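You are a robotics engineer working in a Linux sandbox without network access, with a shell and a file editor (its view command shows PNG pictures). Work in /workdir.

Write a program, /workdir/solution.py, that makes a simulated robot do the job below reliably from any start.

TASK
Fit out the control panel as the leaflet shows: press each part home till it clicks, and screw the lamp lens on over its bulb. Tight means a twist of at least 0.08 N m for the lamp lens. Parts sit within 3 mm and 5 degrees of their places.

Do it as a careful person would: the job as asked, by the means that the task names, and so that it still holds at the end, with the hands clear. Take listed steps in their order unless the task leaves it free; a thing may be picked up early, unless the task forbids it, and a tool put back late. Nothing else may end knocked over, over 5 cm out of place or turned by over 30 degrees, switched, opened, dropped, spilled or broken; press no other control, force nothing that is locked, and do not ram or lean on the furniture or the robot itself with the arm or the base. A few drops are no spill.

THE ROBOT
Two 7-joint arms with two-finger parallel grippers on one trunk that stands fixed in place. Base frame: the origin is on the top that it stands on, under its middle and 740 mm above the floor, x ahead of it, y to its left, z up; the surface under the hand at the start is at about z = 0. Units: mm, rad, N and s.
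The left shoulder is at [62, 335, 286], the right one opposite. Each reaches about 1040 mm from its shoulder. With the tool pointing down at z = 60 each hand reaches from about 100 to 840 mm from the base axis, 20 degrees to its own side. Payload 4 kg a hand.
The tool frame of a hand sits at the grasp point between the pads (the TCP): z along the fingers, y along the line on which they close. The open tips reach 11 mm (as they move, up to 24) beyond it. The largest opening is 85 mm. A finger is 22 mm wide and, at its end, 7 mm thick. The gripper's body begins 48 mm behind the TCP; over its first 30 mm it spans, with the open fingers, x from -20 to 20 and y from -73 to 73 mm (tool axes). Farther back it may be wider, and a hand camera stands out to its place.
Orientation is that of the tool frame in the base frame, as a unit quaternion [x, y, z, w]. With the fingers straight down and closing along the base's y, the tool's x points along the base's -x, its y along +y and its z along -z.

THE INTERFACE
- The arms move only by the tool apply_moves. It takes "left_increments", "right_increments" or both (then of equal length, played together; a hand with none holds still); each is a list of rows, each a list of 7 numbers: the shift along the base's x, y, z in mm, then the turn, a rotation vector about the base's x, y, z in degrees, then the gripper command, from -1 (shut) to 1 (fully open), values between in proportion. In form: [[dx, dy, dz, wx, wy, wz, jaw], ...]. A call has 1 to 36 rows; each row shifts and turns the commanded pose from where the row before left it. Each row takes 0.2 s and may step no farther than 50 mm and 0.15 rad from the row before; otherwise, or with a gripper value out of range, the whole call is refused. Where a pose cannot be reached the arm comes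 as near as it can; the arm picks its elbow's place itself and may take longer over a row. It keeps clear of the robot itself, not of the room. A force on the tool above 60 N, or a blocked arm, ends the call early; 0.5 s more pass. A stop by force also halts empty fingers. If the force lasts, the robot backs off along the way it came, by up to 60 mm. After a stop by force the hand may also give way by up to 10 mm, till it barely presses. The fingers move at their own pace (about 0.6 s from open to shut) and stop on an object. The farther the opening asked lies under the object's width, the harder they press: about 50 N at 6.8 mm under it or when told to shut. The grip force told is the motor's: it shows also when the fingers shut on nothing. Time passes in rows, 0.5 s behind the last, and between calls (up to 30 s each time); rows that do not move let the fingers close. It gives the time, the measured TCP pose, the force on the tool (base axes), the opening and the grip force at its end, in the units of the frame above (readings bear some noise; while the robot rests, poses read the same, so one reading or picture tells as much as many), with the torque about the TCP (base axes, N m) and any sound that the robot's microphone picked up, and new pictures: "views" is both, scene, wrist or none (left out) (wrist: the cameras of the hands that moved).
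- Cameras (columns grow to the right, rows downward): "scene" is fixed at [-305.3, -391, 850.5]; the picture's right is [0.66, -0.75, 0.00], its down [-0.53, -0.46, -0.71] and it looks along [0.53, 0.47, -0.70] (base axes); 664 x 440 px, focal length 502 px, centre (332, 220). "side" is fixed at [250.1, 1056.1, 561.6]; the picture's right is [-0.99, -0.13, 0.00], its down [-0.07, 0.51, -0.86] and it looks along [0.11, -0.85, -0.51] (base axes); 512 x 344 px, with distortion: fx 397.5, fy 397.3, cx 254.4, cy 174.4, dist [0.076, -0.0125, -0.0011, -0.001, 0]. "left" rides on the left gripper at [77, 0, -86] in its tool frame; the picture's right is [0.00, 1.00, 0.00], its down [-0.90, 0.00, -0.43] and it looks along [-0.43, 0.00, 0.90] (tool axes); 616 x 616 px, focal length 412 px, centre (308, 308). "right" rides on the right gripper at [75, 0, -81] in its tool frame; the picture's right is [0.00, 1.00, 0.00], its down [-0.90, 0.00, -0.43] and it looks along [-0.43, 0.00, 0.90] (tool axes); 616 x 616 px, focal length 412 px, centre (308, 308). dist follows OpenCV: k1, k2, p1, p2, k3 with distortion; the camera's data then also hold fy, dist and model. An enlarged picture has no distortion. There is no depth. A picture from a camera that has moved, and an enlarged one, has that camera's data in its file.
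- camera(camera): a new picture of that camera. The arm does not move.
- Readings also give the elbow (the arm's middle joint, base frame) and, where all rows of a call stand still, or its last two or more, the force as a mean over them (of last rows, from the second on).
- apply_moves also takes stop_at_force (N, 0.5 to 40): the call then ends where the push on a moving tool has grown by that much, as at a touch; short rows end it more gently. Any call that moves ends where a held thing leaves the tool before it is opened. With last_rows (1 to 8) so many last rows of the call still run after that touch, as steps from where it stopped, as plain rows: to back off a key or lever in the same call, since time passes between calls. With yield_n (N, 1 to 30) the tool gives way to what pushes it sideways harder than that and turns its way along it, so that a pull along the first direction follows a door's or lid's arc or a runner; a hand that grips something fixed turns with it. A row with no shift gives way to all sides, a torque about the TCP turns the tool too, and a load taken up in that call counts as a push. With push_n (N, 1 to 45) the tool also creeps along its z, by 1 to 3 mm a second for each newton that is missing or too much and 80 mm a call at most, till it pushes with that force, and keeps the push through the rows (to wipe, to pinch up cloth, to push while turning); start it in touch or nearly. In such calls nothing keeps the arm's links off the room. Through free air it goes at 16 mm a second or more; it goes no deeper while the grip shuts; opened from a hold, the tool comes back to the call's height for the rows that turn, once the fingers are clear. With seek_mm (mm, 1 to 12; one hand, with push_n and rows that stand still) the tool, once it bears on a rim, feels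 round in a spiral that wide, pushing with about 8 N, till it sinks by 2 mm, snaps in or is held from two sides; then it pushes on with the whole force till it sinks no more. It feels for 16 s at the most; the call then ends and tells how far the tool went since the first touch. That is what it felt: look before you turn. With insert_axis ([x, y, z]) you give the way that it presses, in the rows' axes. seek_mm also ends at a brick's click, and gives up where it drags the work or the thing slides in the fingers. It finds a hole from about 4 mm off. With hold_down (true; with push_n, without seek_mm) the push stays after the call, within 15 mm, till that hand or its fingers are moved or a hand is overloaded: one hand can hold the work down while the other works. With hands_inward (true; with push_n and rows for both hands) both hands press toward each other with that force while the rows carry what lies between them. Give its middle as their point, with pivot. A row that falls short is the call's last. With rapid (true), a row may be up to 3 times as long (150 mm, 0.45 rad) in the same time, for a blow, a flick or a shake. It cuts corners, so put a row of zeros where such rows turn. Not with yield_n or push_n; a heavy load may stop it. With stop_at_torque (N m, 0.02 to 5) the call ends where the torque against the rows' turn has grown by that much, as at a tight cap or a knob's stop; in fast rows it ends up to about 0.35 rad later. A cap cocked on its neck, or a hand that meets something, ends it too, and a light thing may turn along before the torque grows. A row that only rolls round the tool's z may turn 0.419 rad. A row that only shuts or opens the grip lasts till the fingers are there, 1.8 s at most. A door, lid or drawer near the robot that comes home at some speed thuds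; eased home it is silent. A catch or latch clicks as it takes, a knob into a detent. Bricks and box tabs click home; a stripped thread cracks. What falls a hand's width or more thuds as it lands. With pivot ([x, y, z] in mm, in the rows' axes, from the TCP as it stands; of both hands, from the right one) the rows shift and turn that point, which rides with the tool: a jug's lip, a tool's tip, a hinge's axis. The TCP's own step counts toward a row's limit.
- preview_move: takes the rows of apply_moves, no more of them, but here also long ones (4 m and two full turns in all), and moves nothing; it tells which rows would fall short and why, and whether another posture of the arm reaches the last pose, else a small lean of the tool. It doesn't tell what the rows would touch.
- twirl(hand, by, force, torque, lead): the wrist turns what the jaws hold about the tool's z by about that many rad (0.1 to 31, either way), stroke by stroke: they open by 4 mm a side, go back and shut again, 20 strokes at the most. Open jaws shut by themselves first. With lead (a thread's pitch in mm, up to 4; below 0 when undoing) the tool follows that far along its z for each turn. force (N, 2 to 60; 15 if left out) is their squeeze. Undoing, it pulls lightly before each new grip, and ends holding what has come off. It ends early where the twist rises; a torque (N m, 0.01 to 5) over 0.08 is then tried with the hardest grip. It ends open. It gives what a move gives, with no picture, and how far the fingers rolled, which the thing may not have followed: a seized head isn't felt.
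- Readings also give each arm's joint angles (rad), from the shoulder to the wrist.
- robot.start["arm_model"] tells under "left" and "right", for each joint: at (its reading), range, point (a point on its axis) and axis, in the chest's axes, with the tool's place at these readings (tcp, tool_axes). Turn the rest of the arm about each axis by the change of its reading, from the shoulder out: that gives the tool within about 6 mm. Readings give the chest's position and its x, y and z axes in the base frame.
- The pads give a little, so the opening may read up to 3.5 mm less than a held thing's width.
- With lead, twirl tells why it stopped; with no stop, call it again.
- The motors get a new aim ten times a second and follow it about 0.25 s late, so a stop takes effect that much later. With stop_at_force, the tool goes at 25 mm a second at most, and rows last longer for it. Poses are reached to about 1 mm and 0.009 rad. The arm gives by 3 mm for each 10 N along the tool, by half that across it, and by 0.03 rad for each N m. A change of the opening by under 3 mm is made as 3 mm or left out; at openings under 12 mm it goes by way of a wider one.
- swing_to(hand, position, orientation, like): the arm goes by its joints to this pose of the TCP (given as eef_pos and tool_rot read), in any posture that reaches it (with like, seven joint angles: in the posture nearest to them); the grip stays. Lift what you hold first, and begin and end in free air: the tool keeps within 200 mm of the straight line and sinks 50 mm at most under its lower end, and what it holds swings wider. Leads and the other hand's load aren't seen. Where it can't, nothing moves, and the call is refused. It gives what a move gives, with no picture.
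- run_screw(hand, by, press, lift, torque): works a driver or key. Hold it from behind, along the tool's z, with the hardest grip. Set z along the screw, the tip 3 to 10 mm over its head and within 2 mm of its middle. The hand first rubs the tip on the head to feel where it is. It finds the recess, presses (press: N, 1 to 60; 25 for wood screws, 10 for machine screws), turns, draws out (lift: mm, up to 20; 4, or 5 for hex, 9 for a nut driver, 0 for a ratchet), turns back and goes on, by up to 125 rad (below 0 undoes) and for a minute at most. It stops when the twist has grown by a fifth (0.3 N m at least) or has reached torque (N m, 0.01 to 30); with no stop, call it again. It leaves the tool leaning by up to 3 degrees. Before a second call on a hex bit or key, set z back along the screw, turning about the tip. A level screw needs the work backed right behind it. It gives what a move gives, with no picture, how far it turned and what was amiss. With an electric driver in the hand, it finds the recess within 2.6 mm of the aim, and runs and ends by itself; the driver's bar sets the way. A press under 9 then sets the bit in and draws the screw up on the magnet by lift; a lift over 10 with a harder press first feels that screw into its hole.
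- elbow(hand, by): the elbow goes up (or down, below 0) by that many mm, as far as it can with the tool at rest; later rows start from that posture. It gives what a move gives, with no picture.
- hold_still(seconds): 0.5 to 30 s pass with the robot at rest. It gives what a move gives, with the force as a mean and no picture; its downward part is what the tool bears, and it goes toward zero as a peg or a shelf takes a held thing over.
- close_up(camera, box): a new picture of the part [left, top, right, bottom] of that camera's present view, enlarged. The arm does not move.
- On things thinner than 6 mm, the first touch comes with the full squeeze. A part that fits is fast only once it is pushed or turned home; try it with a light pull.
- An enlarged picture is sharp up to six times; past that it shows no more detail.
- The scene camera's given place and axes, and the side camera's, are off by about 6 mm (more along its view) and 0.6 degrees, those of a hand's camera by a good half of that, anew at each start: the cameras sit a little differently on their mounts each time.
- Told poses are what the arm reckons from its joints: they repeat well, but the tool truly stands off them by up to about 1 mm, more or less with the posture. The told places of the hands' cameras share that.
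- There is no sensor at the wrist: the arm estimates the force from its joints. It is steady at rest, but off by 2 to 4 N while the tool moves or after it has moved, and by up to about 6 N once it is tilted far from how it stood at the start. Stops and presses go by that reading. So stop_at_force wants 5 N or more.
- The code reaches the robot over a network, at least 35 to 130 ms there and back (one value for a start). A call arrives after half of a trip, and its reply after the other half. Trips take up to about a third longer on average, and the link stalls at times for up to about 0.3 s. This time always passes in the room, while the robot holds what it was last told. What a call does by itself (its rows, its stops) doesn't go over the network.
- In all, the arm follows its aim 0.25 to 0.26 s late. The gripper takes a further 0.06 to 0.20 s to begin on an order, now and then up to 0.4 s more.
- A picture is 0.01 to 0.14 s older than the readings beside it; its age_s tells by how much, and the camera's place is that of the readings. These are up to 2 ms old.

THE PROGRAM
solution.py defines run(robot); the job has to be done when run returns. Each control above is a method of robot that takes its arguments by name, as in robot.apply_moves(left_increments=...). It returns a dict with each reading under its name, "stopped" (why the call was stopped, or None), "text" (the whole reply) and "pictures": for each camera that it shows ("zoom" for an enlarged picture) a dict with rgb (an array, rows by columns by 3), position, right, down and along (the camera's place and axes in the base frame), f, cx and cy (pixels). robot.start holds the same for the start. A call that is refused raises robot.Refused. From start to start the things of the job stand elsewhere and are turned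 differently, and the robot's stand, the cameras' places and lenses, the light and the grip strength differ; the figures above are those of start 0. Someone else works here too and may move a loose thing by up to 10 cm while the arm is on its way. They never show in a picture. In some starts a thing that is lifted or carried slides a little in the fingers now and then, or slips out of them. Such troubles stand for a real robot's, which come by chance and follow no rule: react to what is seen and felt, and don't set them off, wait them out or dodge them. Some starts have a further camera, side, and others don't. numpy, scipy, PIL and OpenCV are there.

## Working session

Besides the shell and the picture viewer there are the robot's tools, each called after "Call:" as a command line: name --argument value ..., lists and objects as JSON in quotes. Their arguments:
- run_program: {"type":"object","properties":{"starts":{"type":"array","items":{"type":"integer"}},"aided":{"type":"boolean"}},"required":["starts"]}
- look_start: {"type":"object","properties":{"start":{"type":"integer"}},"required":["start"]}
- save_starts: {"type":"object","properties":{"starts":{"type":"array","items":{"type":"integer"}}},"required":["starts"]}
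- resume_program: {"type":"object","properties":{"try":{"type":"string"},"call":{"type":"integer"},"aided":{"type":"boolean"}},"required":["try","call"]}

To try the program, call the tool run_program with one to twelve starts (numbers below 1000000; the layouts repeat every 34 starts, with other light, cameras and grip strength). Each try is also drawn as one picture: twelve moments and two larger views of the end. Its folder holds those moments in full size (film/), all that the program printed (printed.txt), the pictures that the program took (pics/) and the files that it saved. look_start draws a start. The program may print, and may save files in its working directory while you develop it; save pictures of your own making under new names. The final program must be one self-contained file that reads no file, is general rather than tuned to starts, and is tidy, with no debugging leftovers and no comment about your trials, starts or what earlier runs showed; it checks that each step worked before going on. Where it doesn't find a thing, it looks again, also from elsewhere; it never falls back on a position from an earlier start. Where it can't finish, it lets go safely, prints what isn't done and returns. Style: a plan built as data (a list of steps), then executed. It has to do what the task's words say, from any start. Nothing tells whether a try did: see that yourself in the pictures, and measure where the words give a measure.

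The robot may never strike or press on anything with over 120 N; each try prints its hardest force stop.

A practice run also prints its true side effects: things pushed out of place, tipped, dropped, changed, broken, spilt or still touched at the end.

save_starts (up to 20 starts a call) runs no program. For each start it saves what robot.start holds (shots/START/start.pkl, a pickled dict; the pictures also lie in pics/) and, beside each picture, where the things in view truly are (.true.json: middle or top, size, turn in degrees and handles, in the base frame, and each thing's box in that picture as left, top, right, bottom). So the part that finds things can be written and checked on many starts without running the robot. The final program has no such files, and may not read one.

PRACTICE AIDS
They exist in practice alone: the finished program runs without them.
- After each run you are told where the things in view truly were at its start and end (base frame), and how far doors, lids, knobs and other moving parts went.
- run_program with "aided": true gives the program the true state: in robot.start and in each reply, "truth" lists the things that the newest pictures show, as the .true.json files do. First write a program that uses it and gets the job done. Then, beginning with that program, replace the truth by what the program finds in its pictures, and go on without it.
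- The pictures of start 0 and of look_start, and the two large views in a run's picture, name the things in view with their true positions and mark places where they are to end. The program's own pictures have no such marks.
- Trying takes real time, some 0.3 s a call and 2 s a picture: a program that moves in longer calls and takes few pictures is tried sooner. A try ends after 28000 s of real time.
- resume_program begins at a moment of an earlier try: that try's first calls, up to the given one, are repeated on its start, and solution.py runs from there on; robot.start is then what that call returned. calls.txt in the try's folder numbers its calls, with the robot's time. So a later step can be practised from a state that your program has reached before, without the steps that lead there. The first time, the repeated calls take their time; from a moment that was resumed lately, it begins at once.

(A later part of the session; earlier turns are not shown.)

```bash
cd /workdir && wc -l src/* && ls
```

```text
   101 src/10_geometry.py
    93 src/20_shapes.py
    82 src/30_arm.py
    54 src/35_colours.py
   206 src/40_models.py
    94 src/45_grips.py
   334 src/50_vision.py
   254 src/55_bench.py
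   345 src/60_rig.py
   223 src/65_choices.py
   125 src/70_eyes.py
   346 src/80_work.py
    47 src/90_job.py
  2304 total
__pycache__
base.py
cal009.pkl
dbg.py
dev_fit.py
dev_grip.py
dev_panel.py
dev_panel2.py
dev_panel3.py
dev_parts.py
devlib.py
dim0.pkl
dry
dry.py
ed.py
exp.py
exp1.py
exp2.py
exp3.py
fake.py
found_0.pkl
found_1.pkl
found_12.pkl
found_14.pkl
found_16.pkl
found_18.pkl
found_24.pkl
found_28.pkl
found_5.pkl
found_6.pkl
found_7.pkl
found_9.pkl
lib.py
mk.sh
mosaic.py
o1.txt
o2.txt
old_geometry.py
ov.py
panelfit.pkl
panelfit2.pkl
pics
rep.py
runs
shots
solution.py
src
start0
sv.py
t1.py
t_a.py
t_base.py
t_cal.py
t_col.py
t_dim0.py
t_dim1.py
t_ev.py
t_find.py
t_g.py
t_hard.py
t_leaf.py
t_leaf2.py
t_ortho.py
t_plan.py
t_reach.py
t_red.py
t_timer.py
t_timer2.py
t_timer3.py
t_timer4.py
t_x.py
tab.py
tail.py
```

```bash
cd /workdir && cat src/45_grips* src/65_choices*
```

```text
# Where pads may bear on a part: the closing axis, the width, half the face's breadth, the face's span along
# the part's axis, and the span that the pads must keep to.
ANYWHERE = (-99, 99)
FACES = {
    "link plug": [(X, 14, 18, (1, 18), ANYWHERE), (Y, 38, 6, (1, 18), ANYWHERE)],
    "fuse": [(Y, 18, 19, (12, 26), (13, 99)), (X, 44, 6, (12, 26), (13, 99)),
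             (X, 54, 10, (1, 10), ANYWHERE), (Y, 24, 25, (1, 10), ANYWHERE)],
    "timer": [(X, 44, 20, (1, 44), ANYWHERE), (Y, 44, 20, (1, 44), ANYWHERE)],
    "relay": [(X, 28, 10, (0, 35), ANYWHERE), (Y, 22, 13, (0, 35), ANYWHERE)],
    "bulb": [(Y, 14, 4, (0, 11), ANYWHERE), (Y, 9, 3.5, (-7.5, -1), (-99, -0.7))],
    "lens": [(Y, 29, 5, (0, 28), ANYWHERE)],
    "green button": [(Y, 27, 5, (0, 15), ANYWHERE)],
    "black button": [(Y, 27, 5, (0, 15), ANYWHERE)],
    "red button": [(Y, 40, 5, (9, 17.5), ANYWHERE)],
}
# By how many degrees a part may be turned about its axis and still be the same.
SYMMETRY = {"link plug": 180, "fuse": 180, "timer": 360, "relay": 180}
ROUND = 30
LEAST_SPARE = 3.0
GRIP = [("pose", float, (4, 4)), ("width", float), ("merit", float), ("bare", float), ("fits", bool)]


def spins(kind, step=None):
    return [pose(turn(Z, angle)) for angle in range(0, 360, step or SYMMETRY.get(kind, ROUND))]


def tidied(kind, T, like=None):
    """The pose that looks the same as T and lies nearest to another; round parts else get a level y axis."""
    if kind not in SYMMETRY:
        level = np.cross(Z, T[:3, 2]) + 1e-3 * Y if like is None else like[:3, 1]
        return pose(frame(T[:3, 2], level), T[:3, 3])
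    return T if like is None else max((T @ spin for spin in spins(kind)), key=lambda S: S[:3, 0] @ like[:3, 0])


def grips_of(kind, model):
    """All ways to hold a part: the tool's pose in the part's frame, the width, how well the pads bear,
    how much of the part's top stays bare, and whether the grip serves for fitting the part."""
    batches, top = [], model.middle[2] + model.size[2] / 2
    for (closing, width, half, span, bounds), angle, side in itertools.product(FACES[kind], range(-165, 181, 15), (1, -1)):
        R = frame(turn(closing, angle) @ -Z, side * closing)
        patch = grid_of(np.linspace(-half, half, 9), np.linspace(*span, 16))
        patch = (patch[..., :1] * np.cross(closing, Z) + patch[..., 1:] * Z) @ R
        middle, nearest = patch.mean((0, 1)), patch[..., 2].min()
        tips = grid_of(middle[0] + np.arange(-18, 19, 2), [0], nearest + np.arange(4.5, 34, 1.5)).reshape(-1, 3)
        under = patch - tips[:, None, None]
        under = (np.abs(under[..., 0]) < 11) & (under[..., 2] < -0.5)
        even = (under & under[:, ::-1]).mean((1, 2))
        area = 2 * half * np.ptp(span) * ((even + under.mean((1, 2))) / 2 if kind in SYMMETRY else even)
        heights = (tips[:, None] + [[-11, 0, 0], [11, 0, 0], [-11, 0, -37], [11, 0, -37]]) @ R[2]
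        good = ((area > 35) & (heights.min(1) > bounds[0]) & (heights.max(1) < bounds[1])
                & (tips[:, 2] - (model.corners @ R[:, 2]).min() < 42))
        aside = np.abs(tips[:, 0] - middle[0])
        batch = np.zeros(good.sum(), GRIP)
        batch["pose"] = poses_of(np.tile(R, (len(tips), 1, 1)), (tips - Z * tip_reach(width)) @ R.T)[good]
        batch["width"] = width
        batch["merit"] = (np.sqrt(np.minimum(area / 320, 1)) - aside / 200)[good]
        batch["bare"] = top - heights.max(1)[good]
        batch["fits"] = (abs(angle) <= (0 if kind == "lens" else 30)) & (aside < 1)[good] & (heights.min(1) > 1.5)[good]
        batches.append(batch)
    grips = np.concatenate(batches)
    if kind in SYMMETRY:
        return grips
    turns = np.array(spins(kind)[:180 // ROUND]).repeat(len(grips), 0)
    grips = np.tile(grips, 180 // ROUND)
    grips["pose"] = turns @ grips["pose"]
    return grips


def closing_blocks(width, spare):
    """The room that the gripper takes while it closes on a part from this much to spare on either side."""
    opening = min(width + 2 * spare, OPEN)
    blocks = gripper_blocks(opening)
    blocks[:, 2] += tip_reach(width) - tip_reach(opening)
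    blocks[:2, 1] -= np.sign(blocks[:2, 1]) * (opening - width) / 4
    blocks[:2, 13] += (opening - width) / 4
    return blocks


def grip_room(grips, T, obstacles, spare=LEAST_SPARE, most=6.0):
    """For each grip on a part at the pose T, how far the gripper stays from the obstacles."""
    room = np.zeros(len(grips))
    for width in np.unique(grips["width"]):
        own, blocks = np.flatnonzero(grips["width"] == width), closing_blocks(width, spare)
        room[own] = clearance(placed(T @ grips["pose"][own], blocks[:2]), obstacles, most)
        own = own[room[own] > 0]
        if len(own):
            room[own] = np.minimum(room[own], clearance(placed(T @ grips["pose"][own], blocks[2:]), obstacles, most + 1) - 1)
    return room


def widest_spare(grip, T, obstacles):
    """How far the fingers can open beyond a grip without coming nearer to anything."""
    need = min(grip_room(grip[None], T, obstacles)[0] - 0.1, 2.5)
    return next((spare for spare in (8.0, 6.0, 4.5) if grip_room(grip[None], T, obstacles, spare)[0] > need), LEAST_SPARE)
# How far above its seat a part is when it first can touch the panel's fittings.
LEAD_IN = {"link plug": 8.8, "fuse": 10.5, "timer": 10.0, "relay": 8.2, "bulb": 9.0, "lens": 27.0,
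           "green button": 8.3, "black button": 8.3, "red button": 8.3}
STAND_OFF = 45.0
PEEP = 58.0
STEEPEST = 62.0
STANDS_UPRIGHT = ("relay", "timer", "lens", "green button", "black button", "red button")
STANDS_ON_TOP = ("link plug", "fuse", "relay", "timer", "green button", "black button")


def slant_of(tools):
    return np.degrees(np.arccos(np.clip(-tools[..., 2, 2], -1, 1)))


def pick_chain(tool):
    """The straight way in to a grip, from where the hand looks at the part."""
    return [backed(tool, max(70, (92 - tool[2, 3]) / -tool[2, 2])), tool]


def seat_chain(kind, tool):
    return [raised(tool, LEAD_IN[kind] + 60), tool]


def fingertips(point, slant, yaw=0):
    """The tool's pose at which the lowest edge of its shut fingers lies at a point."""
    R = turn(Z, yaw) @ turn(Y, slant) @ DOWN
    return pose(R, point - R @ [-10 * np.sign(R[2, 0].round(3)), 0, tip_reach(0)])


def over_bench(grips, T):
    """Which grips on a part at the pose T keep the gripper off the bench's top."""
    good, up = np.zeros(len(grips), bool), (T @ grips["pose"])[:, 2]
    for width in np.unique(grips["width"]):
        own, blocks = grips["width"] == width, closing_blocks(width, 5)
        low = up[own, 3:] + up[own, :3] @ blocks[:, :3].T - blocks[:, 15]
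        for k in range(3):
            low -= np.abs(up[own, :3] @ blocks[:, 3 * k + 3:3 * k + 6].T) * blocks[:, 12 + k]
        good[own] = (low[:, :2].min(1) > 1.5) & (low[:, 2:].min(1) > 6)
    return good


def layings(part, grip, steady=True):
    """The poses, at the origin, in which a part can be laid down from a grip; the best first. Unless they
    have to be steady, the last are those from which it will topple."""
    closing, options = grip["pose"][:3, 1], []
    side, rolls = np.cross(Z, closing), part.kind not in SYMMETRY
    for up, stands, merit in ((Z, part.kind in STANDS_UPRIGHT, 1.5), (Z * -1, part.kind in STANDS_ON_TOP, -1.5),
                              (side, True, -rolls), (-side, True, -rolls)):
        R = frame(up, closing).T
        T = pose(R, Z * -(part.model.corners @ R[2]).min())
        if (stands or not steady) and slant_of(T @ grip["pose"]) < STEEPEST and over_bench(grip[None], raised(T, 3))[0]:
            options.append((merit + 9 * stands - slant_of(T @ grip["pose"]) / 45, T))
    return [T for _, T in sorted(options, key=lambda option: -option[0])]


def best_of_each(grips, scores):
    """The best grip of each attitude and width with its score, the best first."""
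    order = np.argsort(-scores)[:np.isfinite(scores).sum()]
    keys = np.column_stack([grips["pose"][order, :3, 1:3].reshape(-1, 6).round(2) + 0.0, grips["width"][order]])
    return [(scores[k], grips[k]) for k in order[np.sort(np.unique(keys, axis=0, return_index=True)[1])]]


class Choices:
    """Chooses grips, hands and places for bringing one part to one seat, or just out of the way."""

    def __init__(self, rig, bench, part, seat=None, without=()):
        self.rig, self.bench, self.part, self.seat = rig, bench, part, seat
        self.grips = grips_of(part.kind, part.model)
        self.obstacles = np.vstack([bench.obstacles([part, *without]), TRUNK, rig.columns])
        self.fixed, self.costs = rig.fixed(), {}

    def cost(self, hand, chain):
        """The effort of going to a chain of straight moves; infinite where the arm can't follow it."""
        key = hand, *(chain[-1][:3] * [10, 10, 10, 0.05]).round().ravel()
        if key not in self.costs:
            self.costs[key] = (self.rig.posture_for(hand, chain, self.fixed) or [np.inf])[0]
        return self.costs[key]

    def seating(self, hand, grip, step=None):
        """The best pose of the part in its seat for this hand and grip, or None."""
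        options = []
        for T in self.seat @ np.array(spins(self.part.kind, step)):
            cost = self.cost(hand, seat_chain(self.part.kind, T @ grip["pose"]))
            if np.isfinite(cost) and (room := grip_room(grip[None], T, self.obstacles, 4.5, 10)[0]) > 0.5:
                options.append((cost - room / 3, T))
        return min(options, key=lambda option: option[0])[1] if options else None

    def takeover(self, taker, held, like=None):
        """The score and the grip by which a hand best takes the part from the other, to fit it; or None."""
        grips = self.grips[self.grips["fits"]]
        giver = np.vstack([placed(backed(held["pose"], d), closing_blocks(held["width"], 4.5)) for d in (0, 15, 40)])
        room = grip_room(grips, HERE, giver, 4.5)
        scores = (grips["merit"] + np.minimum(room, 4.5) / 10 - slant_of(grips["pose"]) / 50
                  - 3 * np.maximum(-0.5 - grips["pose"][:, :3, 2] @ held["pose"][:3, 2], 0))
        if like is not None:
            scores += 0.5 * (turn_between(grips["pose"], like) < 22)
        for score, grip in best_of_each(grips, np.where(room > 1.5, scores, -np.inf))[:14]:
            way = placed(np.array([backed(grip["pose"], d) for d in (12, 28, STAND_OFF)]), closing_blocks(grip["width"], 4.5))
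            if clearance(way, giver, 3).min() > 1.5 and self.seating(taker, grip) is not None:
                return score, grip
        return None

    def candidates(self, usable, bonus, looking):
        """Grips by which the part can be taken where it lies, with their scores."""
        tools = self.part.pose @ self.grips["pose"]
        scores = self.grips["merit"] + bonus - 0.4 * (slant_of(tools) / 45) ** 2
        if looking:
            scores += 0.15 * (turn_between(tools, self.rig.tool(looking)) < 22)
        usable = np.flatnonzero(usable & (slant_of(tools) < STEEPEST))
        usable = usable[over_bench(self.grips[usable], self.part.pose)]
        room = grip_room(self.grips[usable], self.part.pose, self.obstacles)
        scores = np.where(room > 0.8, scores[usable] + 0.25 * np.sqrt(np.clip(room, 0, 4)), -np.inf)
        return best_of_each(self.grips[usable], scores)

    def pick(self, looking=None):
        """The best hand and grip for picking the part up, and what follows: fit, pass or shift."""
        bare, wide, options = self.grips["bare"], self.grips["width"] > 26, []
        ways = [("shift", True, -0.6)]
        if self.seat is not None:
            pin_side = self.grips["pose"][:, 2, 0] < 0.3
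            spared = np.where(wide, 0.7 + np.clip(bare, -5, 20) / 70, np.minimum(bare, 20) / 20)
            ways = [("fit", self.grips["fits"], 1.0), ("pass", ((bare > 9) | wide) & pin_side, spared - 0.6)] + ways
        for way, usable, bonus in ways:
            for score, grip in self.candidates(usable, bonus, looking)[:40]:
                if score < max([option[0] for option in options], default=-np.inf):
                    break
                chain = pick_chain(self.part.pose @ grip["pose"])
                path = placed(np.array(between(*chain, 15.0)[:-1]), closing_blocks(grip["width"], LEAST_SPARE))
                peep = placed(chain[0], gripper_blocks(min(max(PEEP, grip["width"] + 16), OPEN)))
                if (clearance(path, self.obstacles, 2).min() < 0.8 or clearance(peep, self.obstacles, 4)[0] < 3
                        or way == "shift" and not layings(self.part, grip)):
                    continue
                for hand in HANDS:
                    cost = self.cost(hand, chain)
                    cost += max(np.linalg.norm(self.part.middle - self.rig.arms[hand].shoulder) - 550, 0) / 50
                    if not np.isfinite(cost) or way == "fit" and self.seating(hand, grip) is None:
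                        continue
                    if taking := (self.takeover(OTHER[hand], grip) if way == "pass" else [1.3]):
                        loss = 0.02 * cost + 0.05 * (hand != looking) + 0.6 * max(1.3 - taking[0], 0)
                        options.append((score - loss, hand, grip, way))
        return max(options, key=lambda option: option[0])[1:] if options else None

    def meeting(self, giver, taking):
        """The pose of the giving hand at which the other one can come in to its grip, or None."""
        taker, relative = OTHER[giver], inverse(self.part.grip["pose"]) @ taking["pose"]
        vee = frame(-Z - relative[:3, 2] - 0.01 * X, Z - relative[:3, 2])
        facing = frame(Z, -SIDE[giver] * Y)
        angles = grid_of(range(-60, 61, 20), (-30, -15, 0, 15, 30), (-60, -30, 0, 30, 60)).reshape(-1, 3)
        turns = Rotation.from_euler("ZXY", angles, degrees=True).as_matrix() @ facing @ vee.T
        places = grid_of((260, 330, 400), range(-300, 301, 75), (115, 150, 200, 260)).reshape(-1, 3)
        beside = np.abs(apply(inverse(self.bench.panel.pose), places)[:, 1]) > 200
        merit = (-places[:, 2] / 50 + beside - np.linalg.norm(places - self.rig.tool(giver)[:3, 3], axis=1) / 400)[:, None]
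        merit = (merit - np.abs(angles) @ [0.01, 0.02, 0.02]).ravel()
        tools = poses_of(np.tile(turns, (len(places), 1, 1)), places.repeat(len(turns), 0))
        for hand, own in ((giver, tools), (taker, tools @ backed(relative, STAND_OFF / 2))):
            span = np.linalg.norm(own[:, :3, 3] - 290 * own[:, :3, 2] - self.rig.arms[hand].shoulder, axis=1)
            merit -= np.maximum(np.abs(span - 480) - 170, 0) / 15
        pair = np.vstack([self.rig.hand_blocks(giver), placed(relative, gripper_blocks(OPEN))])
        order = np.argsort(-merit)[:600]
        order, options = order[clearance(placed(tools[order], pair), np.vstack([self.fixed, LOW_AIR]), 30) > 25], []
        for k in order[:150]:
            chains = {giver: [tools[k], backed(tools[k], 70)], taker: [backed(tools[k] @ relative, STAND_OFF + 15), tools[k] @ relative]}
            postures = {hand: self.rig.posture_for(hand, chains[hand], self.fixed) for hand in HANDS}
            if all(postures.values()):
                left, right = (self.rig.links(hand, postures[hand][1])[0] for hand in HANDS)
                if clearance(left, right[0], 40)[0] > 35:
                    options.append((merit[k] - 0.3 * sum(cost for cost, _ in postures.values()), tools[k]))
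            if len(options) == 12:
                break
        return max(options, key=lambda option: option[0])[1] if options else None

    def resting(self):
        """A free place on the bench where the part in the hand can be laid, as the tool's pose; or None."""
        part, grip = self.part, self.part.grip
        spots = apply(self.bench.panel.pose, grid_of(range(-220, 240, 20), range(-500, 501, 20), [0]).reshape(-1, 3))
        free = clearance(rod(spots, spots + 80 * Z, 1)[:, None], self.obstacles, 75)
        merit = free / 25 - np.linalg.norm(spots - part.middle, axis=1) / 400
        for arm in self.rig.arms.values():
            merit += 1.5 * (np.abs(np.linalg.norm((spots - arm.shoulder)[:, :2], axis=1) - 480) < 185)
        order = np.argsort(-merit)
        for T, spot in itertools.product(layings(part, grip, False), spots[order][free[order] > part.model.radius + 8][:25]):
            options = []
            for yaw in range(0, 360, 45):
                laid = pose(turn(Z, yaw), spot) @ shift(*-apply(T, part.model.middle)[:2]) @ T
                if grip_room(grip[None], laid, self.obstacles, 8, 12)[0] > 10:
                    options.append((self.cost(part.hand, pick_chain(laid @ grip["pose"])), laid @ grip["pose"]))
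            if options and np.isfinite(min(cost for cost, _ in options)):
                return min(options, key=lambda option: option[0])[1]
        return None

    def touching(self, point, way):
        """The hand and the tool's pose for pressing on a point with shut fingers and moving along a way; or None."""
        for slant in (0, 20, 40):
            options = []
            for hand, yaw in itertools.product(HANDS, range(0, 360, 30)):
                tool = fingertips(point, slant, yaw)
                chain = [raised(tool, 70), tool, shift(*way) @ tool]
                path = np.array(between(*chain[:2], 10.0) + between(*chain[1:], 10.0))
                if (room := clearance(placed(path, gripper_blocks(0)), self.obstacles, 8).min()) > 1.5:
                    options.append((self.cost(hand, chain) - room / 3, hand, tool))
            if options and np.isfinite(min(option[0] for option in options)):
                return min(options, key=lambda option: option[0])[1:]
        return None

    def dragging(self):
        """The hand, the tool's pose and the way for dragging the part by its top to where it can be taken; or None."""
        part, ways = self.part, []
        eye, down = apply(inverse(part.pose), part.middle + 100 * Z), -part.pose[2:3, :3]
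        top = part.middle + Z * (100 - min(solid.entry(eye, down)[0] for solid in part.model.solids))
        for length, angle in itertools.product((12, 24, 45, 70), range(0, 360, 30)):
            way = length * turn(Z, angle) @ X
            path = np.array([shift(*way * share) @ raised(part.pose, 2) for share in np.linspace(0, 1, 9)])
            room = clearance(placed(path, part.model.blocks), self.obstacles, 40)
            end = apply(inverse(self.bench.panel.pose), part.middle + way)[:2]
            if room.min() > min(room[0], 0) - 1 and (end > BENCH_LOW + 50).all() and (end < BENCH_HIGH - 50).all():
                moved = Thing(part.kind, part.model, shift(*way) @ part.pose)
                choices = Choices(self.rig, self.bench, moved, self.seat, [part])
                grips = choices.candidates(True, 0, None)
                ways.append((len(grips) ** 0.5 + room[-1] / 10 - length / 25 + RANDOM.normal(0, 0.3), way, choices))
        for _, way, choices in sorted(ways, key=lambda option: -option[0])[:12]:
            if (touch := self.touching(top, way)) and choices.pick():
                return *touch, way
        return None
```

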